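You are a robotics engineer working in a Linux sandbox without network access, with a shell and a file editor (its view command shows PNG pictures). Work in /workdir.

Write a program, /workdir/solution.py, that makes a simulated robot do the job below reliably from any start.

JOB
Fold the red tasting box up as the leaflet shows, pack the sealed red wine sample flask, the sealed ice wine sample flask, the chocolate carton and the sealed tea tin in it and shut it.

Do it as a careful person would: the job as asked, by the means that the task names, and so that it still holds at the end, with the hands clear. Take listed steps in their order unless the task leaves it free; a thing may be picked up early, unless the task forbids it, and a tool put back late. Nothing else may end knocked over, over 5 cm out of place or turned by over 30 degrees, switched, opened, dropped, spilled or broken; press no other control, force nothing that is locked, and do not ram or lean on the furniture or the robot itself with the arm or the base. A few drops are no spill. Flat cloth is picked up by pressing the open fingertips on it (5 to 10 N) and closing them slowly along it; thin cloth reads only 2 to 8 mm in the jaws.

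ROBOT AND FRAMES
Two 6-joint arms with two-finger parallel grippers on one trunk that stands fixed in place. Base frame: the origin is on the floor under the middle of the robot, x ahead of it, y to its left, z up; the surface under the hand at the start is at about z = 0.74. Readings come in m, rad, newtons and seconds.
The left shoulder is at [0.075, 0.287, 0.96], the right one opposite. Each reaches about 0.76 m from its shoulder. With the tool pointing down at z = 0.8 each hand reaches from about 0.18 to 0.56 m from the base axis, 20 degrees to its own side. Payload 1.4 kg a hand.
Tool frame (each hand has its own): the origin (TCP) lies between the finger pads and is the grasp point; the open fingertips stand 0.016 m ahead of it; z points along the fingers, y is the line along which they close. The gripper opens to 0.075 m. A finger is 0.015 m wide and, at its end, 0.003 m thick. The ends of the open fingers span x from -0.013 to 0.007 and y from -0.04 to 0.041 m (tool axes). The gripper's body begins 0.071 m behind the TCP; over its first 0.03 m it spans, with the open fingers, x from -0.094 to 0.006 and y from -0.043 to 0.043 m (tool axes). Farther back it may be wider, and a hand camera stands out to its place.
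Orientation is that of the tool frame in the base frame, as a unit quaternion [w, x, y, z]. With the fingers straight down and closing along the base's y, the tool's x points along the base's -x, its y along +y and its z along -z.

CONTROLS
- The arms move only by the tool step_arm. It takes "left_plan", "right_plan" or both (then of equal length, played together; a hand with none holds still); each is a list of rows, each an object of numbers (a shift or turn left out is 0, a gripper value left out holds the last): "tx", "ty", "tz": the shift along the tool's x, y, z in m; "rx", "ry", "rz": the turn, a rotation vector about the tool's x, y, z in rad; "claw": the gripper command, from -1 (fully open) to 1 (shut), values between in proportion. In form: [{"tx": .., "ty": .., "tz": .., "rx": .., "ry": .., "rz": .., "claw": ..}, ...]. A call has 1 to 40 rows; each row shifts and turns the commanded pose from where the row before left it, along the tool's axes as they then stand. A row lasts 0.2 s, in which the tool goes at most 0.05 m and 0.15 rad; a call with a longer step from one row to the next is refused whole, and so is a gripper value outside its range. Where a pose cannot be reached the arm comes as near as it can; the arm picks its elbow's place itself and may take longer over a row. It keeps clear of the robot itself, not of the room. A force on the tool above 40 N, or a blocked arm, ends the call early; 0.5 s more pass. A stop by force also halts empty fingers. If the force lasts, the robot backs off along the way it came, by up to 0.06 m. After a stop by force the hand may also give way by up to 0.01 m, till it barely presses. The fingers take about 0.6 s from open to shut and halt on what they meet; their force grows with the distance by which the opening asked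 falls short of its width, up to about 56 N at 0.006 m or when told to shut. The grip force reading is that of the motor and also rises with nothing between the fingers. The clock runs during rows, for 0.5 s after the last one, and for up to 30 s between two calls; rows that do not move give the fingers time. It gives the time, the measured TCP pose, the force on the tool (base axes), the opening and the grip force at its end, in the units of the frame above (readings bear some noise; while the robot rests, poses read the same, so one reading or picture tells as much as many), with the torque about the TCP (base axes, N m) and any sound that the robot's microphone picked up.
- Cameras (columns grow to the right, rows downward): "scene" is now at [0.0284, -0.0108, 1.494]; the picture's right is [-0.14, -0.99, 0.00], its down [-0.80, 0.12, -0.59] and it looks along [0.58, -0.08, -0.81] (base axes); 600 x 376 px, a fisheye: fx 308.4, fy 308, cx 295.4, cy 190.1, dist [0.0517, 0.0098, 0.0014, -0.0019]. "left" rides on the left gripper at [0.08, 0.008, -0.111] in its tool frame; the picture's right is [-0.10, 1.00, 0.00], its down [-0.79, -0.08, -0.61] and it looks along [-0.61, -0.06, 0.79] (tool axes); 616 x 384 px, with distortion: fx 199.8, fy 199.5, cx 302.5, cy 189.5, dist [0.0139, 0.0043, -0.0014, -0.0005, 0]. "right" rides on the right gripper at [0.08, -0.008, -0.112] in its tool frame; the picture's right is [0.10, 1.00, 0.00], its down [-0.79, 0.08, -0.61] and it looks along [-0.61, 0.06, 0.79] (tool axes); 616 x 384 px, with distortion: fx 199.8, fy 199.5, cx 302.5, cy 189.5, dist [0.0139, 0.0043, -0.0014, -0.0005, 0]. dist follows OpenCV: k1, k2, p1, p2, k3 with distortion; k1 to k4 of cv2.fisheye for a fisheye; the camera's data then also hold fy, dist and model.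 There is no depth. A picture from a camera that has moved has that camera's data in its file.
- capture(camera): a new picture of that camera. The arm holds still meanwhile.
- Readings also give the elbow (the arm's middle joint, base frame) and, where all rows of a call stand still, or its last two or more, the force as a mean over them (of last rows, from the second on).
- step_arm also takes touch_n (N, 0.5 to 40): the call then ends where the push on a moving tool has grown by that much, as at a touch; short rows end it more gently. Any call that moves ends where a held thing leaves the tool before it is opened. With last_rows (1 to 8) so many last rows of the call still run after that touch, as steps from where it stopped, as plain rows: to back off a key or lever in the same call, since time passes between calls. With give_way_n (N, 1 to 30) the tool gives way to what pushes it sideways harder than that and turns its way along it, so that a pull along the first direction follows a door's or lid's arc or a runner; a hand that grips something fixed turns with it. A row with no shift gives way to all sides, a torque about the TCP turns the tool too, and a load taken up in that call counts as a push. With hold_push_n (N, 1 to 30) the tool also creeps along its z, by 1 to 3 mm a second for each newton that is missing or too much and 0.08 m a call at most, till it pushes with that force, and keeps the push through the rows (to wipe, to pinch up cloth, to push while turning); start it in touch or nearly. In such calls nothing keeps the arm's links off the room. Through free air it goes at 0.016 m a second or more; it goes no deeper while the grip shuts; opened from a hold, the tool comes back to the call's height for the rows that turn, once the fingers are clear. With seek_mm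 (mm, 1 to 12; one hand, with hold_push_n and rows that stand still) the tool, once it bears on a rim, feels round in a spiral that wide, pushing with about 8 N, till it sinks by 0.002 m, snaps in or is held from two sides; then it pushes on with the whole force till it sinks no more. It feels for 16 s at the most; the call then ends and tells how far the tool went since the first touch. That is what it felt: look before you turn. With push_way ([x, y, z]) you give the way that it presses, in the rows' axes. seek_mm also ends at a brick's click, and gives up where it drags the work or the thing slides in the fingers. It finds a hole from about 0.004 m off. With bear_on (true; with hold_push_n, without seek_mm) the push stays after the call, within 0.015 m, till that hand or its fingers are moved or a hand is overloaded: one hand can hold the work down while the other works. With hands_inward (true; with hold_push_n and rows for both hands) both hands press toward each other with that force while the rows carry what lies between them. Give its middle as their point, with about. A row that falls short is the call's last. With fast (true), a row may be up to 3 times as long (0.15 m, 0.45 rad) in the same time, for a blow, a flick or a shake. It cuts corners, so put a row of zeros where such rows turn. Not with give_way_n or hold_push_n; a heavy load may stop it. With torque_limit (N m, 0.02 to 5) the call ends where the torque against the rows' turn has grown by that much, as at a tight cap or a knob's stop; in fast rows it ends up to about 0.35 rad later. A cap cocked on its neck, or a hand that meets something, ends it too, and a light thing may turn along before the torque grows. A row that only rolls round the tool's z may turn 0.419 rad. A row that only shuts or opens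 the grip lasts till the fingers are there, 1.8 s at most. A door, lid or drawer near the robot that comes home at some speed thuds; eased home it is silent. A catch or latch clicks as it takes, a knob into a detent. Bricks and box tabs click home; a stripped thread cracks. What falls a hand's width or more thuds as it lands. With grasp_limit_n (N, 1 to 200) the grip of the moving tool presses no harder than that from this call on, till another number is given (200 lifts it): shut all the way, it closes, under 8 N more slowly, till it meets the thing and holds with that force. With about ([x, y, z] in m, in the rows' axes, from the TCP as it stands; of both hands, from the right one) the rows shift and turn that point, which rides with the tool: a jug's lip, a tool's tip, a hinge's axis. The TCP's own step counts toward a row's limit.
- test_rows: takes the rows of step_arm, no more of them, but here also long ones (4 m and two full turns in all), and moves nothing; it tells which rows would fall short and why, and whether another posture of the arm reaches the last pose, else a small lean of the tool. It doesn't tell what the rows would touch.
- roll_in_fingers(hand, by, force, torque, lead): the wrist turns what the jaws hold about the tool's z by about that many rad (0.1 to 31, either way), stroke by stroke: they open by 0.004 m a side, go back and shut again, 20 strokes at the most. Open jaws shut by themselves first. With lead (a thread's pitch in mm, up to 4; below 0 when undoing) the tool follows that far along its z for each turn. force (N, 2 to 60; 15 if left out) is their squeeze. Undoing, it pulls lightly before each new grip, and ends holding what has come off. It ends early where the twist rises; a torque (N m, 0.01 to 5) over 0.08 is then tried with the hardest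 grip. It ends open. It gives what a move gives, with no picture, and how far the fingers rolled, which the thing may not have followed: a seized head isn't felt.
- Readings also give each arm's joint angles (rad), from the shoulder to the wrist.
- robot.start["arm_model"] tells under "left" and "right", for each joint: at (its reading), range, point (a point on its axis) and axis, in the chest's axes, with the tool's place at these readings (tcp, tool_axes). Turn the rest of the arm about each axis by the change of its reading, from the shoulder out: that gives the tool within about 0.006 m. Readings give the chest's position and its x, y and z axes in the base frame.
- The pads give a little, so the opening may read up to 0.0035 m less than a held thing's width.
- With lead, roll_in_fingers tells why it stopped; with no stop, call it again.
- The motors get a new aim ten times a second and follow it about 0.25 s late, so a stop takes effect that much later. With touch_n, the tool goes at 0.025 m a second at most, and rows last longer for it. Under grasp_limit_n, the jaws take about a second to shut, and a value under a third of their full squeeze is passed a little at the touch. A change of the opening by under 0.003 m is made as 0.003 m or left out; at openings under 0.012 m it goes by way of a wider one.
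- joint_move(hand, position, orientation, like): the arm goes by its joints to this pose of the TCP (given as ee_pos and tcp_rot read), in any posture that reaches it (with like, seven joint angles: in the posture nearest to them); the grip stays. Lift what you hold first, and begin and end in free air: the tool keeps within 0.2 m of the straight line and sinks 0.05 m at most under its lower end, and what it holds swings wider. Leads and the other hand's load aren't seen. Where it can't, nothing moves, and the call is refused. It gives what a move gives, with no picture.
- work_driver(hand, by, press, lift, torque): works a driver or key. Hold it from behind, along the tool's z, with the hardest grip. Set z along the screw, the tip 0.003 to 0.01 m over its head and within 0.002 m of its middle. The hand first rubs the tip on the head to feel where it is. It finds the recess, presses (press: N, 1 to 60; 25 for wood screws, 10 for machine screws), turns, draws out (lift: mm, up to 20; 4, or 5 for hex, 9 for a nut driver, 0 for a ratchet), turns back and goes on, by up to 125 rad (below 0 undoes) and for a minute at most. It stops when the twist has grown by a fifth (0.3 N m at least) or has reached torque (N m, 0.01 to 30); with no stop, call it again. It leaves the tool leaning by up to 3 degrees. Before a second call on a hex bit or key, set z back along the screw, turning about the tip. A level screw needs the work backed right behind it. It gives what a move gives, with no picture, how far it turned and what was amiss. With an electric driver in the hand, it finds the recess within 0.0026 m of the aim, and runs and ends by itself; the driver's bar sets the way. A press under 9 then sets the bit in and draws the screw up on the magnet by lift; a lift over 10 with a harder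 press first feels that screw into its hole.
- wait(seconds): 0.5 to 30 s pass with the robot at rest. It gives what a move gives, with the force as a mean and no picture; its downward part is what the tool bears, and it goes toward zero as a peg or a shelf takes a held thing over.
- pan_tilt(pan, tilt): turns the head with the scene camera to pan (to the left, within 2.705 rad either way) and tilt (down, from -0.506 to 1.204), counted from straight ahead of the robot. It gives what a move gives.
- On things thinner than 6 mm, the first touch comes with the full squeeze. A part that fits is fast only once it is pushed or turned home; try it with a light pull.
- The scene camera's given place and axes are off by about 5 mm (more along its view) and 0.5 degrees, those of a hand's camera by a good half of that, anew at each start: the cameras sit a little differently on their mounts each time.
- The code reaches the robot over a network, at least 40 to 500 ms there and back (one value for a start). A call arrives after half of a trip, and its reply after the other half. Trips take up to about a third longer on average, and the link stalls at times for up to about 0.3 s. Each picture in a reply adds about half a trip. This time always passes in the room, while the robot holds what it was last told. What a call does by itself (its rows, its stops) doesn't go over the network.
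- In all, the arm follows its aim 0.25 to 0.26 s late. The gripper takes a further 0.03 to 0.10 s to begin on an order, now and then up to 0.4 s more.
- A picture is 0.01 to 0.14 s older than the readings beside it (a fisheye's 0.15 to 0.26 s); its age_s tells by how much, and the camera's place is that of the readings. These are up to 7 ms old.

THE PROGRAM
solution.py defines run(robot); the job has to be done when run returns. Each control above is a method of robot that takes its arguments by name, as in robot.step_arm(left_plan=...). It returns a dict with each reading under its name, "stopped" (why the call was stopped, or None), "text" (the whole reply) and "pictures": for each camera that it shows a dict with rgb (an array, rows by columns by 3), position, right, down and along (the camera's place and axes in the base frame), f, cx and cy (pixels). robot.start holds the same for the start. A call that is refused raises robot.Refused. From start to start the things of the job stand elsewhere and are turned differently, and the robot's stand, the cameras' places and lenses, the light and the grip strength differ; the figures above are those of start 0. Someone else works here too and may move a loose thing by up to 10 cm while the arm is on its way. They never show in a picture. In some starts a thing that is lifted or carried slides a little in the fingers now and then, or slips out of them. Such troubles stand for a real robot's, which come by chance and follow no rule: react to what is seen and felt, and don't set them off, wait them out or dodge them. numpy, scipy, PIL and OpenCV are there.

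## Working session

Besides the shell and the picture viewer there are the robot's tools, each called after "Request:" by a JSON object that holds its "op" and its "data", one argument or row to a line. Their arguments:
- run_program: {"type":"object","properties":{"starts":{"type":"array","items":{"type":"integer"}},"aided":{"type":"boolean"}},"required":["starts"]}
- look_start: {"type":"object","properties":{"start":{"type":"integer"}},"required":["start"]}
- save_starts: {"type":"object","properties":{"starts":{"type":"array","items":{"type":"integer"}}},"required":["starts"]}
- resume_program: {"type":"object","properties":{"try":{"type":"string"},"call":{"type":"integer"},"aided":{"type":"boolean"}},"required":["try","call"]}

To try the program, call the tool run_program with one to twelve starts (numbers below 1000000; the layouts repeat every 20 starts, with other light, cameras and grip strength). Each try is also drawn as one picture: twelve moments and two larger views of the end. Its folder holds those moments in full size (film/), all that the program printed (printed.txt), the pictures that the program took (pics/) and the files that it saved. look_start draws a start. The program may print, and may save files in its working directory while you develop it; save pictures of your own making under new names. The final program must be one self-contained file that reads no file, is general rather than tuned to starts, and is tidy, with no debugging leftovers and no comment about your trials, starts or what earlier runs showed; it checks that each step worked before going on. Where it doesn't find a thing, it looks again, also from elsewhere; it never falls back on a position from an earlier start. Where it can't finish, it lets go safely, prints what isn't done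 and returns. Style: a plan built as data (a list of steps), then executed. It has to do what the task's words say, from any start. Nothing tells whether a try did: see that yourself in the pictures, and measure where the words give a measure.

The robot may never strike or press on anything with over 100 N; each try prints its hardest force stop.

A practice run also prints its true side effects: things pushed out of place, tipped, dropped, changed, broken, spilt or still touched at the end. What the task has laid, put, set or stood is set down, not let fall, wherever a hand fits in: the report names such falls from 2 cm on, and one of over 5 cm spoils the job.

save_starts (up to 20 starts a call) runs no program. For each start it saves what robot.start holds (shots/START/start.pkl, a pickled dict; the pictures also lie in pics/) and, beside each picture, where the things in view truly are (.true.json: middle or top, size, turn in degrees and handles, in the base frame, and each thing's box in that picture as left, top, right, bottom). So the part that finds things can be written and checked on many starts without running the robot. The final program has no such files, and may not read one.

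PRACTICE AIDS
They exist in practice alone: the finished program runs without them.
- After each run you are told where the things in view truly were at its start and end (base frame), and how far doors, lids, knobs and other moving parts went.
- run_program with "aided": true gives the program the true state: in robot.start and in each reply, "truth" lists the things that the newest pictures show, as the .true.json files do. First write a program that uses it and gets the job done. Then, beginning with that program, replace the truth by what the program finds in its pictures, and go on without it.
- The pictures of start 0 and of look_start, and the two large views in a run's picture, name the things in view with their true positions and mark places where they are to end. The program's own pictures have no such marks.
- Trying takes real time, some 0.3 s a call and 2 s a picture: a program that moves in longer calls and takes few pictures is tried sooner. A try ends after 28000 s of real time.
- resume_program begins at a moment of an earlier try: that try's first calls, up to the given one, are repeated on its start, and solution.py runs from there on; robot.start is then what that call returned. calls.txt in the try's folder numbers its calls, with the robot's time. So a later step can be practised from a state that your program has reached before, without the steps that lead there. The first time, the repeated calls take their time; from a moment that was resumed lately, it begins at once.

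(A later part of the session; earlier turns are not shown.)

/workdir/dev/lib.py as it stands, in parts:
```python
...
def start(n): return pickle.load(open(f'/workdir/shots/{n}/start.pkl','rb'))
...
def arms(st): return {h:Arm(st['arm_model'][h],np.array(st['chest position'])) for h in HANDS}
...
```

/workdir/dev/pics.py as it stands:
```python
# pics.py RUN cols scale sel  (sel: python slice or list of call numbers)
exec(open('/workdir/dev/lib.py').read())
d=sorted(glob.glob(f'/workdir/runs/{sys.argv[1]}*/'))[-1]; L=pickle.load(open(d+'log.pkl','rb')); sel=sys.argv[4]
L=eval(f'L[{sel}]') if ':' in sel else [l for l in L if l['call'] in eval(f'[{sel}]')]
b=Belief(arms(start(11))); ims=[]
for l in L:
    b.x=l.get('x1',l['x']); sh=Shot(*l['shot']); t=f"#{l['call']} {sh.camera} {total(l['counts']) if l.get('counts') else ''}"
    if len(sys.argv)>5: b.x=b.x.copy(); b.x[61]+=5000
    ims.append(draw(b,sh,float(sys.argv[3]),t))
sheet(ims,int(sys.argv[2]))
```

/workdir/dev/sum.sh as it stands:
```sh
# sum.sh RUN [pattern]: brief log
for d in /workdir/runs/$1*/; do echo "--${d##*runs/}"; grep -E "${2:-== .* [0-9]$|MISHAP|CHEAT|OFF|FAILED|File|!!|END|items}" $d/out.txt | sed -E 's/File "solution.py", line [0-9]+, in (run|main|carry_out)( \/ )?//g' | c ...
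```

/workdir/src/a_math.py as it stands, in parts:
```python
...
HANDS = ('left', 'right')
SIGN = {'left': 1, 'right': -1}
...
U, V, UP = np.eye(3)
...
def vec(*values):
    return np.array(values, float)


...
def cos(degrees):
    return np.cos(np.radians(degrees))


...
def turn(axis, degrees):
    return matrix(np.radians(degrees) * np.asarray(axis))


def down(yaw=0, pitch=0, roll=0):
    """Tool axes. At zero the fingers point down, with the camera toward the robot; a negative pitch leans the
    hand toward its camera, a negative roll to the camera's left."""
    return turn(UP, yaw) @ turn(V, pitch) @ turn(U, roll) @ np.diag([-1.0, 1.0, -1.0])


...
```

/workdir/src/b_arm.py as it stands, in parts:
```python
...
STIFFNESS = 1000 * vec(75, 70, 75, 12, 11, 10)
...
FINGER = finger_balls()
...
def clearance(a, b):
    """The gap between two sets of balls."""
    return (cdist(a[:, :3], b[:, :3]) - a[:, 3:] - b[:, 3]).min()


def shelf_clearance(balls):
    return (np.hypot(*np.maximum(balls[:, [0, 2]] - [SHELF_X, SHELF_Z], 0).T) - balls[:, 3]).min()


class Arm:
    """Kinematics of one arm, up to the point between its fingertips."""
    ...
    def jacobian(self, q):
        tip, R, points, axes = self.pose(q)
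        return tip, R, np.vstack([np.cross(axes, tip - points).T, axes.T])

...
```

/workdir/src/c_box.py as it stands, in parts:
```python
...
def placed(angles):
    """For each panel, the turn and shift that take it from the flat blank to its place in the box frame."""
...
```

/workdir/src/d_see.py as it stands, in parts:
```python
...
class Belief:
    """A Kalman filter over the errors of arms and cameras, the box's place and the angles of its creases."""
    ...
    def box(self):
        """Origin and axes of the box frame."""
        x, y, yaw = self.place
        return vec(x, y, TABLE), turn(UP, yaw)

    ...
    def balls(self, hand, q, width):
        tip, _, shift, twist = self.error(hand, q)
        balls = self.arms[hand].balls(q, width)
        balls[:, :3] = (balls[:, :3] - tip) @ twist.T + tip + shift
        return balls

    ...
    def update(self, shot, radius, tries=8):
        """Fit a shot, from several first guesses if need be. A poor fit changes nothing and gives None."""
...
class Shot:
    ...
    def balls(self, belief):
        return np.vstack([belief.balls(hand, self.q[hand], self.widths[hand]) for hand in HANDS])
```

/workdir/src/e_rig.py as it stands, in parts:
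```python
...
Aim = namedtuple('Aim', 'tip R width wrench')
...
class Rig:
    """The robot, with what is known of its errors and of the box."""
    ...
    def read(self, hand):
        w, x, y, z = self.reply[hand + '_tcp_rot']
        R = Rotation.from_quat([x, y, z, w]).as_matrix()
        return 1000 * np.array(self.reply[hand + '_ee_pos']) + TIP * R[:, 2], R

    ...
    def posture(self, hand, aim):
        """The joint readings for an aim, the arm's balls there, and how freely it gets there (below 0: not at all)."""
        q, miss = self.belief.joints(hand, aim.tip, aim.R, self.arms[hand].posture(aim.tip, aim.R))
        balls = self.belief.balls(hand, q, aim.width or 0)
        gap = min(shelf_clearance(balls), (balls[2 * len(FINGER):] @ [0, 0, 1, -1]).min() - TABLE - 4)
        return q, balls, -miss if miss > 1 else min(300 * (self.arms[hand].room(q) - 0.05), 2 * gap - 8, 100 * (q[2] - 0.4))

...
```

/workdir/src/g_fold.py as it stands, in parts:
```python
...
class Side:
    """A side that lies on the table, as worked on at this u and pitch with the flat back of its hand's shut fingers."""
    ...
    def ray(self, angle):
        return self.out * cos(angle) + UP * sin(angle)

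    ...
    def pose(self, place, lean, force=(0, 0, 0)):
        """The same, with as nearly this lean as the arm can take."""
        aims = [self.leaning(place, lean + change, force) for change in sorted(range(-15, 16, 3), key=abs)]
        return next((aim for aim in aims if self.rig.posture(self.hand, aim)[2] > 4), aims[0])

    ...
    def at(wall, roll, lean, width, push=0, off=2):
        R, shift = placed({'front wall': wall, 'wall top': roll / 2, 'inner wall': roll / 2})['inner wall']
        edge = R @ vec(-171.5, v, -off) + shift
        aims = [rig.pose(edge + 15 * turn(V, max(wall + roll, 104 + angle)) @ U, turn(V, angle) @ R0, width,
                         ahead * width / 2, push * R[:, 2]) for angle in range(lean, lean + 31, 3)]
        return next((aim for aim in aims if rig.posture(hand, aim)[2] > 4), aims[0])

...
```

Request:
{"op": "run_program", "data": {
  "starts": [5,6,14,15,0],
  "aided": true
}}

```text
start 5: the program ran to its end; ended at 606 s after 319 calls; force stops 0; side effects: none; picture: runs/039_start5/film.png
truly, at the start (base frame, m): red tasting box middle [0.437, 0.126, 0.741], turned -83.0 degrees; sealed red wine sample flask middle [0.378, 0.318, 0.75], turned -91.0 degrees; red tasting box inside top [0.438, 0.126, 0.742], turned -83.0 degrees; sealed ice wine sample flask middle [0.594, 0.33, 0.75], turned -123.0 degrees; chocolate carton middle [0.279, -0.176, 0.75], turned -161.0 degrees; sealed tea tin middle [0.574, -0.07, 0.751], turned -41.0 degrees; red tasting box left front ear middle [0.33, 0.245, 0.741], turned to -0.0 degrees (shut 90.0, open 0.0); red tasting box right front ear middle [0.362, -0.016, 0.741], turned to -0.0 degrees (shut 90.0, open 0.0); red tasting box left side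 middle [0.421, 0.257, 0.741], turned to 0.0 degrees (shut 90.0, open 0.0); red tasting box wall top middle [0.319, 0.111, 0.741], turned to -0.0 degrees (shut 90.0, open 0.0); red tasting box front wall middle [0.347, 0.115, 0.741], turned to -0.0 degrees (shut 90.0, open 0.0); red tasting box inner wall middle [0.291, 0.108, 0.741], turned to -0.0 degrees (shut 90.0, open 0.0); red tasting box right side middle [0.453, -0.005, 0.741], turned to 0.0 degrees (shut 90.0, open 0.0); red tasting box left back ear middle [0.51, 0.268, 0.741], turned to 0.0 degrees (shut 90.0, open 0.0); red tasting box back wall middle [0.527, 0.137, 0.741], turned to -0.0 degrees (shut 90.0, open 0.0); red tasting box right back ear middle [0.542, 0.006, 0.741], turned to 0.0 degrees (shut 90.0, open 0.0)
truly, at the end (base frame, m): red tasting box middle [0.354, 0.007, 0.741], turned -89.0 degrees; sealed red wine sample flask middle [0.353, 0.072, 0.752], turned -89.0 degrees; red tasting box inside top [0.356, 0.007, 0.742], turned -89.0 degrees; sealed ice wine sample flask middle [0.594, 0.33, 0.75], turned -123.0 degrees; chocolate carton middle [0.301, -0.267, 0.75], turned -167.0 degrees; sealed tea tin middle [0.507, -0.264, 0.751], turned -41.0 degrees; red tasting box left side middle [0.352, 0.113, 0.767], turned to 91.5 degrees (shut 90.0, open 0.0); red tasting box right side middle [0.357, -0.098, 0.767], turned to 91.5 degrees (shut 90.0, open 0.0); red tasting box left lid wing middle [0.514, 0.134, 0.803], turned to 1.4 degrees (shut 90.0, open 0.0); red tasting box left back ear middle [0.415, 0.087, 0.766], turned to 88.5 degrees (shut 90.0, open 0.0); red tasting box right lid wing middle [0.521, -0.111, 0.803], turned to 0.8 degrees (shut 90.0, open 0.0); red tasting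 box right back ear middle [0.419, -0.069, 0.766], turned to 88.5 degrees (shut 90.0, open 0.0)
truly, parts that move: red tasting box left front ear turns from 90 (shut) to 0 (open) degrees: -0 at the start, -4 to 146.6 on the way, 89.6 at the end; red tasting box right front ear turns from 90 (shut) to 0 (open) degrees: -0 at the start, -4.5 to 146.5 on the way, 89.6 at the end; red tasting box left side turns from 90 (shut) to 0 (open) degrees: 0 at the start, 0 to 139.6 on the way, 91.5 at the end; red tasting box wall top turns from 90 (shut) to 0 (open) degrees: -0 at the start, -0 to 100 on the way, 93.9 at the end; red tasting box front wall turns from 90 (shut) to 0 (open) degrees: -0 at the start, -0 to 89.7 on the way, 89.5 at the end; red tasting box inner wall turns from 90 (shut) to 0 (open) degrees: -0 at the start, -0 to 101.5 on the way, 85.3 at the end; red tasting box right side turns from 90 (shut) to 0 (open) degrees: 0 at the start, 0 to 139.8 on the way, 91.5 at the end; red tasting box left back ear turns from 90 (shut) to 0 (open) degrees: 0 at the start, -4 to 148.8 on the way, 88.5 at the end

start 6: the program ran to its end; ended at 608 s after 286 calls; force stops 0; side effects: none; picture: runs/039_start6/film.png
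truly, at the start (base frame, m): red tasting box middle [0.326, 0.002, 0.741], turned -119.0 degrees; sealed red wine sample flask middle [0.252, 0.248, 0.75], turned 88.0 degrees; red tasting box inside top [0.327, 0.001, 0.742], turned -119.0 degrees; sealed ice wine sample flask middle [0.465, 0.203, 0.75], turned -108.0 degrees; chocolate carton middle [0.349, -0.215, 0.75], turned 106.0 degrees; sealed tea tin middle [0.463, -0.286, 0.751], turned 23.0 degrees; red tasting box right side middle [0.262, -0.113, 0.741], turned to 0.0 degrees (shut 90.0, open 0.0); red tasting box left front ear middle [0.311, 0.161, 0.741], turned to -0.0 degrees (shut 90.0, open 0.0); red tasting box right front ear middle [0.182, -0.069, 0.741], turned to -0.0 degrees (shut 90.0, open 0.0); red tasting box left side middle [0.391, 0.117, 0.741], turned to 0.0 degrees (shut 90.0, open 0.0); red tasting box right back ear middle [0.341, -0.157, 0.741], turned to 0.0 degrees (shut 90.0, open 0.0); red tasting box front wall middle [0.247, 0.046, 0.741], turned to -0.0 degrees (shut 90.0, open 0.0); red tasting box wall top middle [0.222, 0.06, 0.741], turned to -0.0 degrees (shut 90.0, open 0.0); red tasting box inner wall middle [0.198, 0.074, 0.741], turned to -0.0 degrees (shut 90.0, open 0.0); red tasting box back wall middle [0.406, -0.043, 0.741], turned to -0.0 degrees (shut 90.0, open 0.0); red tasting box left back ear middle [0.469, 0.073, 0.741], turned to 0.0 degrees (shut 90.0, open 0.0)
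truly, at the end (base frame, m): red tasting box middle [0.336, -0.02, 0.741], turned -90.0 degrees; sealed red wine sample flask middle [0.344, 0.051, 0.752], turned 88.0 degrees; red tasting box inside top [0.337, -0.02, 0.742], turned -90.0 degrees; sealed ice wine sample flask middle [0.337, 0.0, 0.752], turned -91.0 degrees; chocolate carton middle [0.318, -0.068, 0.752], turned -180.0 degrees; sealed tea tin middle [0.463, -0.286, 0.751], turned 23.0 degrees; red tasting box right side middle [0.337, -0.127, 0.767], turned to 89.2 degrees (shut 90.0, open 0.0); red tasting box right lid wing middle [0.498, -0.141, 0.806], turned to 0.3 degrees (shut 90.0, open 0.0); red tasting box right back ear middle [0.4, -0.098, 0.767], turned to 87.7 degrees (shut 90.0, open 0.0); red tasting box left side middle [0.335, 0.085, 0.767], turned to 91.1 degrees (shut 90.0, open 0.0); red tasting box left lid wing middle [0.496, 0.103, 0.806], turned to 0.3 degrees (shut 90.0, open 0.0); red tasting box wall top middle [0.274, -0.021, 0.793], turned to 91.3 degrees (shut 90.0, open 0.0); red tasting box left back ear middle [0.399, 0.058, 0.766], turned to 88.2 degrees (shut 90.0, open 0.0); red tasting box inner wall middle [0.277, -0.021, 0.767], turned to 87.9 degrees (shut 90.0, open 0.0); red tasting box front wall middle [0.271, -0.021, 0.767], turned to 89.5 degrees (shut 90.0, open 0.0)
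truly, parts that move: red tasting box right side turns from 90 (shut) to 0 (open) degrees: 0 at the start, 0 to 139.7 on the way, 89.2 at the end; red tasting box left front ear turns from 90 (shut) to 0 (open) degrees: -0 at the start, -5.2 to 145.9 on the way, 89.6 at the end; red tasting box right front ear turns from 90 (shut) to 0 (open) degrees: -0 at the start, -4.4 to 147 on the way, 89.6 at the end; red tasting box left side turns from 90 (shut) to 0 (open) degrees: 0 at the start, 0 to 140.2 on the way, 91.1 at the end; red tasting box right back ear turns from 90 (shut) to 0 (open) degrees: 0 at the start, -4.3 to 149.5 on the way, 87.7 at the end; red tasting box front wall turns from 90 (shut) to 0 (open) degrees: -0 at the start, -0 to 90.5 on the way, 89.5 at the end; red tasting box wall top turns from 90 (shut) to 0 (open) degrees: -0 at the start, -0 to 102.2 on the way, 91.3 at the end; red tasting box inner wall turns from 90 (shut) to 0 (open) degrees: -0 at the start, -0 to 105.6 on the way, 87.9 at the end

start 14: the program ran to its end; ended at 94 s after 71 calls; force stops 0; side effects: none; picture: runs/039_start14/film.png
truly, at the start (base frame, m): red tasting box middle [0.43, 0.129, 0.741], turned -115.0 degrees; sealed red wine sample flask middle [0.359, 0.327, 0.751], turned 158.0 degrees; red tasting box inside top [0.431, 0.129, 0.742], turned -115.0 degrees; sealed ice wine sample flask middle [0.491, 0.336, 0.75], turned -90.0 degrees; chocolate carton middle [0.321, -0.166, 0.75], turned 57.0 degrees; sealed tea tin middle [0.443, -0.15, 0.751], turned -154.0 degrees; red tasting box inner wall middle [0.297, 0.192, 0.741], turned to 0.0 degrees (shut 90.0, open 0.0); red tasting box wall top middle [0.322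, 0.18, 0.741], turned to 0.0 degrees (shut 90.0, open 0.0); red tasting box front wall middle [0.348, 0.168, 0.741], turned to -0.0 degrees (shut 90.0, open 0.0); red tasting box right side middle [0.373, 0.01, 0.741], turned to -0.0 degrees (shut 90.0, open 0.0); red tasting box left front ear middle [0.404, 0.287, 0.741], turned to 0.0 degrees (shut 90.0, open 0.0); red tasting box right back ear middle [0.454, -0.029, 0.741], turned to 0.0 degrees (shut 90.0, open 0.0); red tasting box right front ear middle [0.291, 0.049, 0.741], turned to -0.0 degrees (shut 90.0, open 0.0); red tasting box left side middle [0.487, 0.248, 0.741], turned to 0.0 degrees (shut 90.0, open 0.0); red tasting box right lid wing middle [0.541, -0.059, 0.741], turned to 0.0 degrees (shut 90.0, open 0.0); red tasting box back wall middle [0.512, 0.09, 0.741], turned to 0.0 degrees (shut 90.0, open 0.0)
truly, at the end (base frame, m): red tasting box middle [0.418, 0.131, 0.741], turned -116.0 degrees; sealed red wine sample flask middle [0.355, 0.328, 0.75], turned 154.0 degrees; red tasting box inside top [0.419, 0.13, 0.742], turned -116.0 degrees; sealed ice wine sample flask middle [0.491, 0.336, 0.75], turned -90.0 degrees; chocolate carton middle [0.31, -0.263, 0.75], turned 57.0 degrees; sealed tea tin middle [0.451, -0.24, 0.751], turned -154.0 degrees; red tasting box front wall middle [0.336, 0.17, 0.741], turned to 0.0 degrees (shut 90.0, open 0.0); red tasting box right side middle [0.362, 0.013, 0.748], turned to 16.6 degrees (shut 90.0, open 0.0); red tasting box wall top middle [0.311, 0.182, 0.741], turned to -0.0 degrees (shut 90.0, open 0.0); red tasting box inner wall middle [0.286, 0.194, 0.741], turned to 0.0 degrees (shut 90.0, open 0.0); red tasting box back wall middle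 [0.5, 0.092, 0.741], turned to 0.0 degrees (shut 90.0, open 0.0); red tasting box right front ear middle [0.279, 0.052, 0.748], turned to 0.0 degrees (shut 90.0, open 0.0); red tasting box left front ear middle [0.393, 0.289, 0.741], turned to 0.0 degrees (shut 90.0, open 0.0); red tasting box right back ear middle [0.443, -0.026, 0.748], turned to 0.0 degrees (shut 90.0, open 0.0); red tasting box left side middle [0.475, 0.25, 0.741], turned to 0.0 degrees (shut 90.0, open 0.0); red tasting box left back ear middle [0.556, 0.211, 0.741], turned to 0.0 degrees (shut 90.0, open 0.0)
truly, parts that move: red tasting box inner wall turns from 90 (shut) to 0 (open) degrees: 0 at the start, 0 to 0 on the way, 0 at the end; red tasting box wall top turns from 90 (shut) to 0 (open) degrees: 0 at the start, 0 to 0 on the way, -0 at the end; red tasting box front wall turns from 90 (shut) to 0 (open) degrees: -0 at the start, -0 to -0 on the way, 0 at the end; red tasting box right side turns from 90 (shut) to 0 (open) degrees: -0 at the start, -0 to 40.7 on the way, 16.6 at the end; red tasting box left front ear turns from 90 (shut) to 0 (open) degrees: 0 at the start, 0 to 0 on the way, 0 at the end; red tasting box right back ear turns from 90 (shut) to 0 (open) degrees: 0 at the start, 0 to 0 on the way, 0 at the end; red tasting box right front ear turns from 90 (shut) to 0 (open) degrees: -0 at the start, -0 to -0 on the way, 0 at the end; red tasting box left side turns from 90 (shut) to 0 (open) degrees: 0 at the start, 0 to 0 on the way, 0 at the end

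start 15: the program ran to its end; ended at 184 s after 109 calls; force stops 0; side effects: none; picture: runs/039_start15/film.png
truly, at the start (base frame, m): red tasting box middle [0.419, 0.036, 0.741], turned -60.0 degrees; sealed red wine sample flask middle [0.332, 0.222, 0.75], turned -106.0 degrees; red tasting box inside top [0.42, 0.037, 0.742], turned -60.0 degrees; sealed ice wine sample flask middle [0.575, 0.229, 0.752], turned 56.0 degrees; chocolate carton middle [0.321, -0.226, 0.75], turned -74.0 degrees; sealed tea tin middle [0.532, -0.276, 0.751], turned 152.0 degrees; red tasting box inner wall middle [0.291, -0.037, 0.741], turned to -0.0 degrees (shut 90.0, open 0.0); red tasting box right front ear middle [0.405, -0.124, 0.741], turned to -0.0 degrees (shut 90.0, open 0.0); red tasting box wall top middle [0.316, -0.023, 0.741], turned to -0.0 degrees (shut 90.0, open 0.0); red tasting box front wall middle [0.34, -0.009, 0.741], turned to -0.0 degrees (shut 90.0, open 0.0); red tasting box right side middle [0.485, -0.079, 0.741], turned to -0.0 degrees (shut 90.0, open 0.0); red tasting box left front ear middle [0.274, 0.105, 0.741], turned to 0.0 degrees (shut 90.0, open 0.0); red tasting box right back ear middle [0.563, -0.033, 0.741], turned to 0.0 degrees (shut 90.0, open 0.0); red tasting box left side middle [0.353, 0.151, 0.741], turned to 0.0 degrees (shut 90.0, open 0.0); red tasting box back wall middle [0.498, 0.081, 0.741], turned to -0.0 degrees (shut 90.0, open 0.0); red tasting box left back ear middle [0.431, 0.195, 0.741], turned to 0.0 degrees (shut 90.0, open 0.0)
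truly, at the end (base frame, m): red tasting box middle [0.377, -0.002, 0.741], turned -90.0 degrees; sealed red wine sample flask middle [0.332, 0.222, 0.75], turned -106.0 degrees; red tasting box inside top [0.378, -0.002, 0.742], turned -90.0 degrees; sealed ice wine sample flask middle [0.606, 0.088, 0.752], turned 25.0 degrees; chocolate carton middle [0.32, -0.302, 0.75], turned -73.0 degrees; sealed tea tin middle [0.532, -0.276, 0.751], turned 152.0 degrees; red tasting box left front ear middle [0.286, 0.13, 0.741], turned to 0.2 degrees (shut 90.0, open 0.0); red tasting box right front ear middle [0.285, -0.112, 0.766], turned to -0.7 degrees (shut 90.0, open 0.0); red tasting box left side middle [0.377, 0.13, 0.741], turned to 0.0 degrees (shut 90.0, open 0.0); red tasting box right side middle [0.376, -0.112, 0.767], turned to 82.3 degrees (shut 90.0, open 0.0); red tasting box left back ear middle [0.467, 0.129, 0.741], turned to 0.2 degrees (shut 90.0, open 0.0); red tasting box right back ear middle [0.466, -0.113, 0.767], turned to -0.7 degrees (shut 90.0, open 0.0)
truly, parts that move: red tasting box inner wall turns from 90 (shut) to 0 (open) degrees: -0 at the start, -0 to -0 on the way, -0 at the end; red tasting box right front ear turns from 90 (shut) to 0 (open) degrees: -0 at the start, -6 to -0 on the way, -0.7 at the end; red tasting box wall top turns from 90 (shut) to 0 (open) degrees: -0 at the start, -0 to -0 on the way, -0 at the end; red tasting box front wall turns from 90 (shut) to 0 (open) degrees: -0 at the start, -0 to 0.2 on the way, 0.1 at the end; red tasting box right side turns from 90 (shut) to 0 (open) degrees: -0 at the start, -0 to 140.6 on the way, 82.3 at the end; red tasting box left front ear turns from 90 (shut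) to 0 (open) degrees: 0 at the start, 0 to 0.2 on the way, 0.2 at the end; red tasting box right back ear turns from 90 (shut) to 0 (open) degrees: 0 at the start, -6 to 0 on the way, -0.7 at the end; red tasting box left side turns from 90 (shut) to 0 (open) degrees: 0 at the start, 0 to 0 on the way, 0 at the end

start 0: the program ran to its end; ended at 281 s after 152 calls; force stops 0; side effects: none; picture: runs/039_start0/film.png
truly, at the start (base frame, m): red tasting box middle [0.298, -0.033, 0.741], turned -76.0 degrees; sealed red wine sample flask middle [0.347, 0.212, 0.75], turned -92.0 degrees; red tasting box inside top [0.299, -0.033, 0.742], turned -76.0 degrees; sealed ice wine sample flask middle [0.459, 0.225, 0.75], turned -176.0 degrees; chocolate carton middle [0.3, -0.279, 0.75], turned -158.0 degrees; sealed tea tin middle [0.535, -0.22, 0.751], turned 14.0 degrees; red tasting box right front ear middle [0.24, -0.183, 0.741], turned to -0.0 degrees (shut 90.0, open 0.0); red tasting box right side middle [0.329, -0.162, 0.741], turned to 0.0 degrees (shut 90.0, open 0.0); red tasting box left side middle [0.267, 0.095, 0.741], turned to 0.0 degrees (shut 90.0, open 0.0); red tasting box left front ear middle [0.178, 0.073, 0.741], turned to -0.0 degrees (shut 90.0, open 0.0); red tasting box right back ear middle [0.416, -0.14, 0.741], turned to 0.0 degrees (shut 90.0, open 0.0); red tasting box front wall middle [0.209, -0.055, 0.741], turned to -0.0 degrees (shut 90.0, open 0.0); red tasting box left back ear middle [0.354, 0.116, 0.741], turned to 0.0 degrees (shut 90.0, open 0.0); red tasting box wall top middle [0.182, -0.061, 0.741], turned to -0.0 degrees (shut 90.0, open 0.0); red tasting box inner wall middle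 [0.155, -0.068, 0.741], turned to -0.0 degrees (shut 90.0, open 0.0); red tasting box back wall middle [0.386, -0.012, 0.741], turned to -0.0 degrees (shut 90.0, open 0.0)
truly, at the end (base frame, m): red tasting box middle [0.342, -0.067, 0.741], turned -88.0 degrees; sealed red wine sample flask middle [0.347, 0.212, 0.75], turned -92.0 degrees; red tasting box inside top [0.343, -0.067, 0.742], turned -88.0 degrees; sealed ice wine sample flask middle [0.459, 0.225, 0.75], turned -176.0 degrees; chocolate carton middle [0.307, -0.342, 0.75], turned -159.0 degrees; sealed tea tin middle [0.507, -0.295, 0.751], turned 14.0 degrees; red tasting box right front ear middle [0.253, -0.18, 0.766], turned to -1.1 degrees (shut 90.0, open 0.0); red tasting box right side middle [0.345, -0.177, 0.767], turned to 81.3 degrees (shut 90.0, open 0.0); red tasting box right back ear middle [0.435, -0.175, 0.766], turned to -1.1 degrees (shut 90.0, open 0.0); red tasting box right lid wing middle [0.526, -0.185, 0.741], turned to 0.1 degrees (shut 90.0, open 0.0); red tasting box front wall middle [0.251, -0.07, 0.741], turned to 0.1 degrees (shut 90.0, open 0.0); red tasting box wall top middle [0.223, -0.07, 0.741], turned to 0.0 degrees (shut 90.0, open 0.0); red tasting box inner wall middle [0.195, -0.071, 0.741], turned to -0.0 degrees (shut 90.0, open 0.0); red tasting box left side middle [0.339, 0.042, 0.767], turned to 83.3 degrees (shut 90.0, open 0.0); red tasting box back wall middle [0.433, -0.065, 0.741], turned to -0.1 degrees (shut 90.0, open 0.0); red tasting box left front ear middle [0.254, 0.022, 0.769], turned to 37.6 degrees (shut 90.0, open 0.0)
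truly, parts that move: red tasting box right front ear turns from 90 (shut) to 0 (open) degrees: -0 at the start, -3.7 to -0 on the way, -1.1 at the end; red tasting box right side turns from 90 (shut) to 0 (open) degrees: 0 at the start, 0 to 139.4 on the way, 81.3 at the end; red tasting box left side turns from 90 (shut) to 0 (open) degrees: 0 at the start, 0 to 141.2 on the way, 83.3 at the end; red tasting box left front ear turns from 90 (shut) to 0 (open) degrees: -0 at the start, -7.2 to 67.9 on the way, 37.6 at the end; red tasting box right back ear turns from 90 (shut) to 0 (open) degrees: 0 at the start, -3.7 to 0 on the way, -1.1 at the end; red tasting box front wall turns from 90 (shut) to 0 (open) degrees: -0 at the start, -0 to 0.1 on the way, 0.1 at the end; red tasting box left back ear turns from 90 (shut) to 0 (open) degrees: 0 at the start, -7.1 to 149.5 on the way, 87.4 at the end; red tasting box wall top turns from 90 (shut) to 0 (open) degrees: -0 at the start, -0 to -0 on the way, 0 at the end
```

```bash
cd /workdir; sh dev/sum.sh 039
```

```text
--039_start0/
#102 look right FAILED
== #131 fold the left front ear in 1
#134 MISHAP the left hand cannot reach [-95.  85.  39.]
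== #138 fold the left front ear in 2
#141 MISHAP the left hand cannot reach [-95.  85.  39.]
== #145 fold the left front ear in 3
#148 MISHAP the left hand cannot reach [-95.  85.  39.]
#152  <run_path>.Failed: 4 tries did not do it
--039_start14/
#69 !! [('right hand out of reach, approached as far as the arm can', 'row 9 (row 9: the arm would meet the other arm; short by 0.005 m and 0.052 rad)')]
#69 MISHAP a move was cut short (out of reach)
#71 !! [('right hand out of reach, approached as far as the arm can', 'row 4 (row 4: the arm would meet the other arm; short by 0.012 m and 0.052 rad)')]
#71 MISHAP a move was cut short (out of reach)
#71 MISHAP the hands would meet
#71 MISHAP the hands would meet
#71 MISHAP the hands would meet
#71  <run_path>.Failed: the hands would meet
--039_start15/
#59 look right FAILED
#87 MISHAP the left hand cannot reach [ 136. -142.  113.]
== #91 take the ice wine flask out of the way 1
#93 MISHAP the left hand cannot reach [225. 101.  93.]
== #97 take the ice wine flask out of the way 2
#99 MISHAP the left hand cannot reach [225. 101.  93.]
== #103 take the ice wine flask out of the way 3
#105 MISHAP the left hand cannot reach [225. 101.  93.]
#109  <run_path>.Failed: 4 tries did not do it
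--039_start5/
#37 MISHAP the chocolate carton has moved
== #41 set the chocolate carton aside 1
#69 !! [('stopped in row 9 (right hand)', 'the held thing left the tool; the commanded pose is now the measured one')]
#69 MISHAP a move was cut short (stopped in row 9 (right hand): the held thing left the tool; the commanded pose is now the measured one)
== #73 set the tea tin aside 1
#99 look right FAILED
#125 look left FAILED
== #155 fold the left front ear in 1
== #189 fold the right front ear in 1
#231 !! [('heard', 'click, click')]
#256 !! [('stopped in row 5 (left hand)', 'the held thing left the tool; the commanded pose is now the measured one')]
#256 MISHAP a move was cut short (stopped in row 5 (left hand): the held thing left the tool; the commanded pose is now the measured one)
== #260 pack the red wine flask 1
items red 0,65,11,0 ice 246,319,9,-34 cho -58,-273,9,-78 tea 148,-274,10,48
#283 MISHAP the ice wine flask has moved
== #287 pack the ice wine flask 1
#294 MISHAP the ice wine flask has moved
== #298 pack the ice wine flask 2
#304 MISHAP the ice wine flask has moved
== #308 pack the ice wine flask 3
#315 MISHAP the ice wine flask has moved
#319  <run_path>.Failed: 4 tries did not do it
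--039_start6/
#80 look left FAILED
== #110 fold the left front ear in 1
== #145 fold the right front ear in 1
#174 !! [('stopped in row 5 (left hand)', 'the held thing left the tool; the commanded pose is now the measured one')]
#188 !! [('heard', 'click, click')]
items red 6,63,11,180 ice 127,204,9,-19 cho -11,-255,9,195 tea 116,-285,10,112
items red 6,65,11,178 ice -1,15,11,-1 cho -11,-255,9,195 tea 116,-285,10,112
== #253 pack the chocolate carton 1
#260 MISHAP the chocolate carton has moved
== #264 pack the chocolate carton 2
#271 MISHAP the chocolate carton has moved
== #275 pack the chocolate carton 3
#282 MISHAP the chocolate carton has moved
#286  <run_path>.Failed: 4 tries did not do it
```

```bash
cd /workdir; f(){ sed -E 's/\|.* B/| B/; s/np.float64//' | cut -c1-130; }; sed -n '/== #2[0-9][0-9] pack the ice wine flask $/,/#298/p' runs/039_start5/out.txt | f; echo; sed -n '/pack the chocolate carton $/,/#260/p' runs/039_start6/out.txt | f; echo; sed -n '/fold the right side/,/#69 MIS/p' runs/039_start14/out.txt | f; echo;  sed -n '/take the ice wine flask out of the way $/,/#93/p' runs/039_start15/out.txt | f; grep -E "^left front ear|front ear\]" runs/039_start0/out.txt
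```

```text
== #276 pack the ice wine flask 
sight ice  scene [238. 322.] 148.5 0.77 -0.29
way ((328.5), -10) 14
sight ice  left [270. 316.] 147.0 0.71 -0.09
#281 pick_up l 274,317,40 e 3,0,5 F -7,-1,0 w62 | B354,7,741,1,0
sight ice  left [245. 319.] 147.0 0.85 -0.27
#283 MISHAP the ice wine flask has moved
#284 let_go l 266,317,79 e -2,0,-6 F 0,0,-1 w75 | B354,7,741,1,0
#285 let_go r -68,-436,184 e 0,1,-2 F 0,0,0 w28 | B354,7,741,1,0
== #287 pack the ice wine flask 1
sight ice  scene [239. 322.] 148.5 0.76 -0.27
way ((328.5), -10) 14
sight ice  left [267. 316.] 147.0 0.74 -0.17
#292 pick_up l 267,316,38 e -1,0,3 F 3,0,1 w62 | B354,7,741,1,0
sight ice  left [243. 320.] 147.0 0.84 -0.27
#294 MISHAP the ice wine flask has moved
#295 let_go l 265,317,78 e -1,0,-7 F 0,1,-1 w75 | B354,7,741,1,0
#296 let_go r -68,-436,186 e 0,0,-1 F 1,-1,0 w42 | B354,7,741,1,0
== #298 pack the ice wine flask 2

== #238 pack the chocolate carton 
sight choc scene [ -11. -254.] 16.5 0.77 
way ((16.5), 0) 6
sight choc right [ -12. -254.] 16.5 0.73 
#243 pick_up r -13,-253,34 e 0,1,0 F -1,1,2 w67 | B342,-3,741,1,0
sight choc right [ -11. -253.] 16.5 0.77 
#245 pick_up r -11,-252,7 e 0,1,0 F -2,-2,1 w67 | B342,-3,741,1,0
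sight choc right [ -11. -253.] 16.5 0.72 
#247 pick_up r -12,-253,5 e -1,0,-2 F 0,-1,0 w45 | B342,-3,741,1,0
sight choc right [-18. -52.] 88.5 0.57 
#250 carry r -18,-54,67 e 1,-1,1 F 0,1,1 w45 | B342,-3,741,1,0
#251 carry r -19,-55,7 e 0,-2,-1 F 0,-2,0 w45 | B342,-3,741,1,0
#252 carry r -20,-56,80 e -1,-3,-5 F 0,0,-1 w53 | B340,-3,741,0,0
sight choc right [-30. -72.] 1.5 0.61 
#253 [chocolate carton] t=535 est BW=35 FW=90 IW=90 LBE=87 LFE=90 LS=90 RBE=89 RFE=90 RS=92 WT=90 B345,-4,0 | B340,-3,741,0,0
== #253 pack the chocolate carton 1
sight choc scene [-17. -49.] 90.0 0.6 
way ((90.0), 0) 0
sight choc right [-32. -72.] 3.0 0.61 
#258 pick_up r -28,-66,34 e 4,6,0 F 0,2,0 w67 | B340,-4,741,0,0
sight choc right [-16. -78.] 91.5 0.7 
#260 MISHAP the chocolate carton has moved

== #63 fold the right side up 
side [ -30. -106.    0.] [6. 2. 0.] 8
hold [-25.  38.   2.] [-0.88 -0.44 -0.17] [ 0.32 -0.29 -0.9 ] 46
#68 prise r -22,-154,4 e 2,4,2 F -8,-14,0 w0 l -27,31,2 e -2,-5,0 F 4,7,15 w0 | B430,129,741,-25,0
#69 !! [('right hand out of reach, approached as far as the arm can', 'row 9 (row 9: the arm would meet the other arm; short by 0.
#69 prise r -23,-141,36 e 0,0,0 F -2,-5,5 w0 l -27,33,1 e 0,0,0 F 2,5,15 w0 | B430,129,741,-25,0
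#69 MISHAP a move was cut short (out of reach)

== #77 take the ice wine flask out of the way 
sight ice  scene [237.  82.] 115.5 0.79 0.37
way ((295.5), -40) -99
sight ice  left [239.  73.] 117.0 0.78 1.08
#82 pick_up l 241,72,34 e 2,-1,-1 F -4,2,0 w62 | B377,-2,741,0,0
sight ice  left [241.  67.] 115.5 0.72 1.59
#85 pick_up l 242,66,9 e 1,-1,2 F -4,1,1 w62 | B377,-2,741,0,0
sight ice  left [240.  67.] 117.0 0.68 1.12
#87 pick_up l 241,65,9 e 0,-2,2 F -2,1,1 w40 | B377,-2,741,0,0
#87 MISHAP the left hand cannot reach [ 136. -142.  113.]
#88 let_go l 239,65,74 e -2,0,-11 F 0,0,0 w54 | B377,-2,741,0,0
#89 let_go r -78,-428,191 e -1,1,0 F 0,-1,0 w34 | B377,-2,741,0,0
== #91 take the ice wine flask out of the way 1
sight ice  scene [236.  82.] 114.0 0.79 0.4
way ((114.0), 30) -90
#93 MISHAP the left hand cannot reach [225. 101.  93.]
left front ear (0, 0) 68.912634282374
#131 [left front ear] t=226 est LBE=89 LFE=38 LS=83 RS=82 B339,-67,1 | true LBE=87 LFE=38 LS=83 RS=81 B340,-68,741,1,0
left front ear (180, -16) 148.83739646225024
left front ear (180, -16) 148.75030767568245
left front ear (180, -16) 148.71502007414676
```

```bash
cd /workdir; cat >> dev/lib.py <<'EOF'
def load(run,call):
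    d=pickle.loads(pickle.load(open(glob.glob(f'/workdir/runs/{run}*/states.pkl')[0],'rb'))[call]); A={}
    for h in HANDS: A[h]=Arm.__new__(Arm); A[h].__dict__.update(d['arms'][h])
    b=Belief(A); b.__dict__.update(d['belief']); d.update(arms=A,belief=b,aim={h:Aim(*a) for h,a in d['aim'].items()})
    g=Rig.__new__(Rig); g.__dict__.update(d); g.say=print; return g
def logs(run): return pickle.load(open(glob.glob(f'/workdir/runs/{run}*/log.pkl')[0],'rb'))
EOF
cat > dev/t9.py <<'EOF'
exec(open('/workdir/dev/lib.py').read())
g=load('039_start14',69); act={h:g.arms[h].balls(g.q(h),0) for h in HANDS}
print('actual',clearance(*act.values()), 'bias',g.bias)
g0=load('039_start14',68); f=Side(g0,'right',-30,-12)
def cmd(g,h,a):
    q=g.posture(h,a)[0]; A=g.arms[h]; return A.balls(q+g.bias[h]+A.jacobian(q)[2].T@a.wrench/STIFFNESS,0)
for a,part in ((0,1),(19,1),(38,.9),(48,.8),(58,.6)):
    aim=f.pose(51*f.ray(a),15+.15*a,2.5*f.ray(a+90)-12*part*f.ray(a)); R=cmd(g0,'right',aim)
    hl=g0.aim['left']._replace(wrench=np.r_[g0.belief.box[1]@(0.7*12*part*cos(a)*f.out)-14*UP,0,0,0]); L=cmd(g0,'left',hl)
    D=cdist(R[:,:3],L[:,:3])-R[:,3:]-L[:,3]; i,j=np.unravel_index(D.argmin(),D.shape)
    print(a,'nominal',round(clearance(g0.posture('right',aim)[1],act['left'])),'cmd-act',round(clearance(R,act['left'])),'cmd-cmd',round(clearance(R,L)),i-2*len(FINGER),j-2*len(FINGER))
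for c in (70,71):
    g=load('039_start14',c); print(c,clearance(*[g.arms[h].balls(g.q(h),14) for h in HANDS]),[g.at(h).round() for h in HANDS])
g=load('039_start0',134); print(g.q('left'),g.arms['left'].limits.T,g.bias['left'])
for lift in (32,20,10,0):
  for w in (0,24):
    R, shift = placed({'left side': 83, 'left front ear': 38})['left front ear']
    a=g.pose(R @ vec(-104,132+lift, 0) + shift, R @ turn(U, -90) @ down(180,-16), w); q,b,fr=g.posture('left',a); print(lift,w,q,round(fr),round(shelf_clearance(b)))
EOF
python3 dev/t9.py; python3 dev/pics.py 039_start6 2 1.3 253,257,260,249 raw
```

```text
actual 37.357533758363275 bias {'left': array([0., 0., 0., 0., 0., 0.]), 'right': array([ 0.  ,  0.01, -0.  ,  0.  ,  0.  ,  0.  ])}
0 nominal 56 cmd-act 29 cmd-cmd 24 31 33
19 nominal 55 cmd-act 20 cmd-cmd 14 31 33
38 nominal 51 cmd-act 14 cmd-cmd 6 31 33
48 nominal 44 cmd-act 13 cmd-cmd 3 31 33
58 nominal 39 cmd-act 14 cmd-cmd 8 31 33
70 9.965952320080447 [array([-63.,  16.,  49.]), array([-18., -81.,  25.])]
71 0.7748970639449553 [array([-64.,  16.,  49.]), array([-14., -47.,  24.])]
[ 0.93  0.36  2.08  0.61  1.23 -1.58] [[-2.58 -1.54  0.03 -1.54  0.03 -2.06]
 [ 3.02  2.06  3.05  1.54  3.11  2.06]] [ 0.    0.01  0.   -0.    0.    0.  ]
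32 0 [ 0.93  0.35  2.08  0.61  1.22 -1.57] 31 20
32 24 [ 0.93  0.35  2.08  0.61  1.22 -1.57] 20 14
20 0 [ 0.94  0.39  2.1   0.56  1.22 -1.57] 16 12
20 24 [ 0.94  0.39  2.1   0.56  1.22 -1.57] 2 5
10 0 [ 0.94  0.41  2.1   0.52  1.22 -1.57] 10 9
10 24 [ 0.94  0.41  2.1   0.52  1.22 -1.57] -5 1
0 0 [ 0.94  0.44  2.11  0.49  1.22 -1.56] 0 4
0 24 [ 0.94  0.44  2.11  0.49  1.22 -1.56] -6 1
```

View /workdir/view/a.jpg

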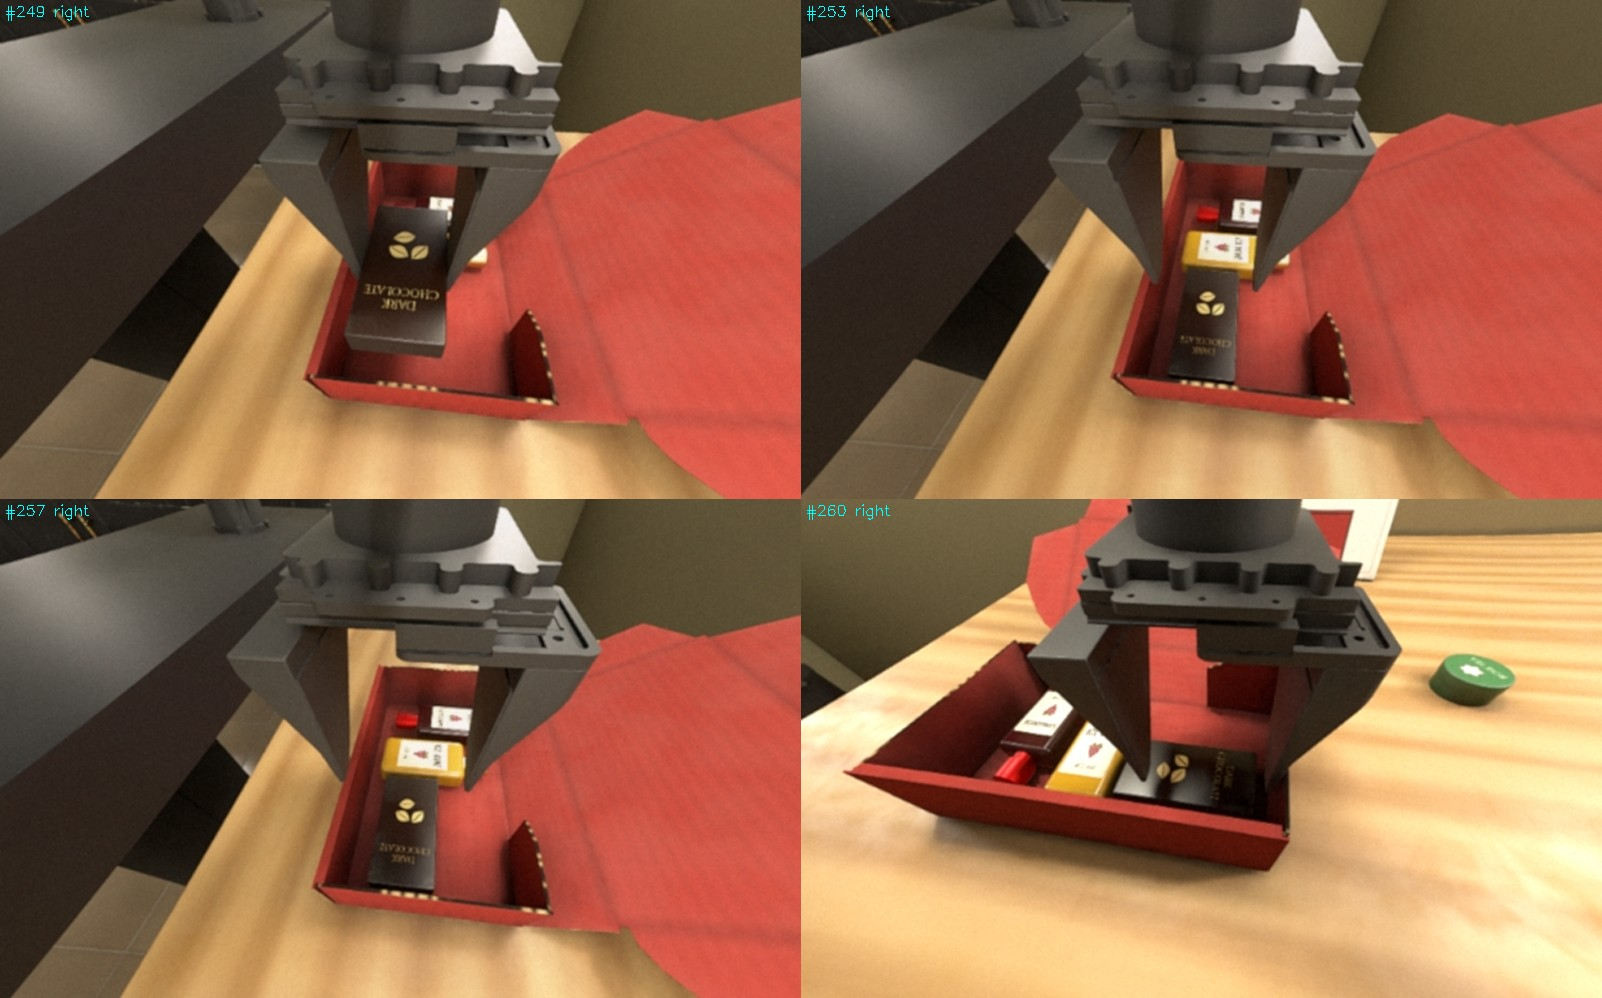

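```bash
cd /workdir; cat > dev/t9.py <<'EOF'
exec(open('/workdir/dev/lib.py').read())
class F: start=start(8)
g=Rig(F)
for hand,x0,y0 in (('left',335,-65),('right',335,-65),('left',350,-65),('left',350,0),('left',370,-95),('left',370,0)):
  g.belief.x[60:63]=x0,y0,0; s=SIGN[hand]
  for u,h in ((104,132),(92,136)):
    o=[]
    for way in [(0,p) for p in (-8,0,8,16,24)]+[(180,p) for p in (0,-8,-16,-24,-32)]:
        def fr(a,w=0):
            R, shift = placed({hand+' side': 83, hand+' front ear': a})[hand+' front ear']
            return g.posture(hand,g.pose(R @ vec(-u,s*h, 0) + shift, R @ turn(U, -90*s) @ down(*way), w))[2]
        A=np.arange(0,151,3); ok=np.array([fr(a)>0 for a in A]); lo=next((a for a in A if fr(a,24)>3),None)
        hi=None if lo is None else next((a-3 for a,k in zip(A,ok) if a>lo and not k),150)
        o.append(f'{way[1]}:{lo}-{hi}')
    print(hand,x0,y0,u,*o)
EOF
python3 dev/t9.py
```

```text
left 335 -65 104 -8:12-63 0:0-66 8:0-69 16:0-72 24:0-75 0:66-150 -8:57-150 -16:48-150 -24:30-147 -32:27-138
left 335 -65 92 -8:0-63 0:0-69 8:0-72 16:0-75 24:0-78 0:60-150 -8:51-150 -16:33-150 -24:24-138 -32:30-132
right 335 -65 104 -8:12-84 0:0-87 8:0-93 16:0-96 24:0-99 0:66-150 -8:57-150 -16:48-150 -24:42-147 -32:51-138
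right 335 -65 92 -8:0-84 0:0-90 8:0-96 16:0-99 24:0-102 0:60-150 -8:51-150 -16:39-150 -24:45-138 -32:51-132
left 350 -65 104 -8:12-63 0:0-69 8:0-72 16:0-75 24:0-75 0:57-150 -8:45-150 -16:18-150 -24:24-150 -32:27-150
left 350 -65 92 -8:0-66 0:0-69 8:0-72 16:0-75 24:0-78 0:48-150 -8:30-150 -16:18-150 -24:24-150 -32:30-144
left 350 0 104 -8:12-72 0:0-78 8:0-81 16:0-84 24:0-87 0:57-150 -8:45-150 -16:27-150 -24:33-150 -32:39-150
left 350 0 92 -8:0-75 0:0-81 8:0-84 16:0-87 24:0-90 0:48-150 -8:30-150 -16:27-150 -24:33-150 -32:42-144
left 370 -95 104 -8:12-63 0:0-66 8:0-69 16:0-72 24:0-75 0:36-150 -8:12-150 -16:15-150 -24:21-150 -32:27-150
left 370 -95 92 -8:0-66 0:0-69 8:0-72 16:0-75 24:0-75 0:9-150 -8:15-150 -16:18-150 -24:24-150 -32:30-150
left 370 0 104 -8:12-75 0:0-81 8:0-84 16:0-87 24:0-87 0:36-150 -8:24-150 -16:27-150 -24:33-150 -32:39-150
left 370 0 92 -8:0-78 0:0-81 8:0-84 16:0-87 24:0-90 0:21-150 -8:24-150 -16:30-150 -24:36-150 -32:42-150
```

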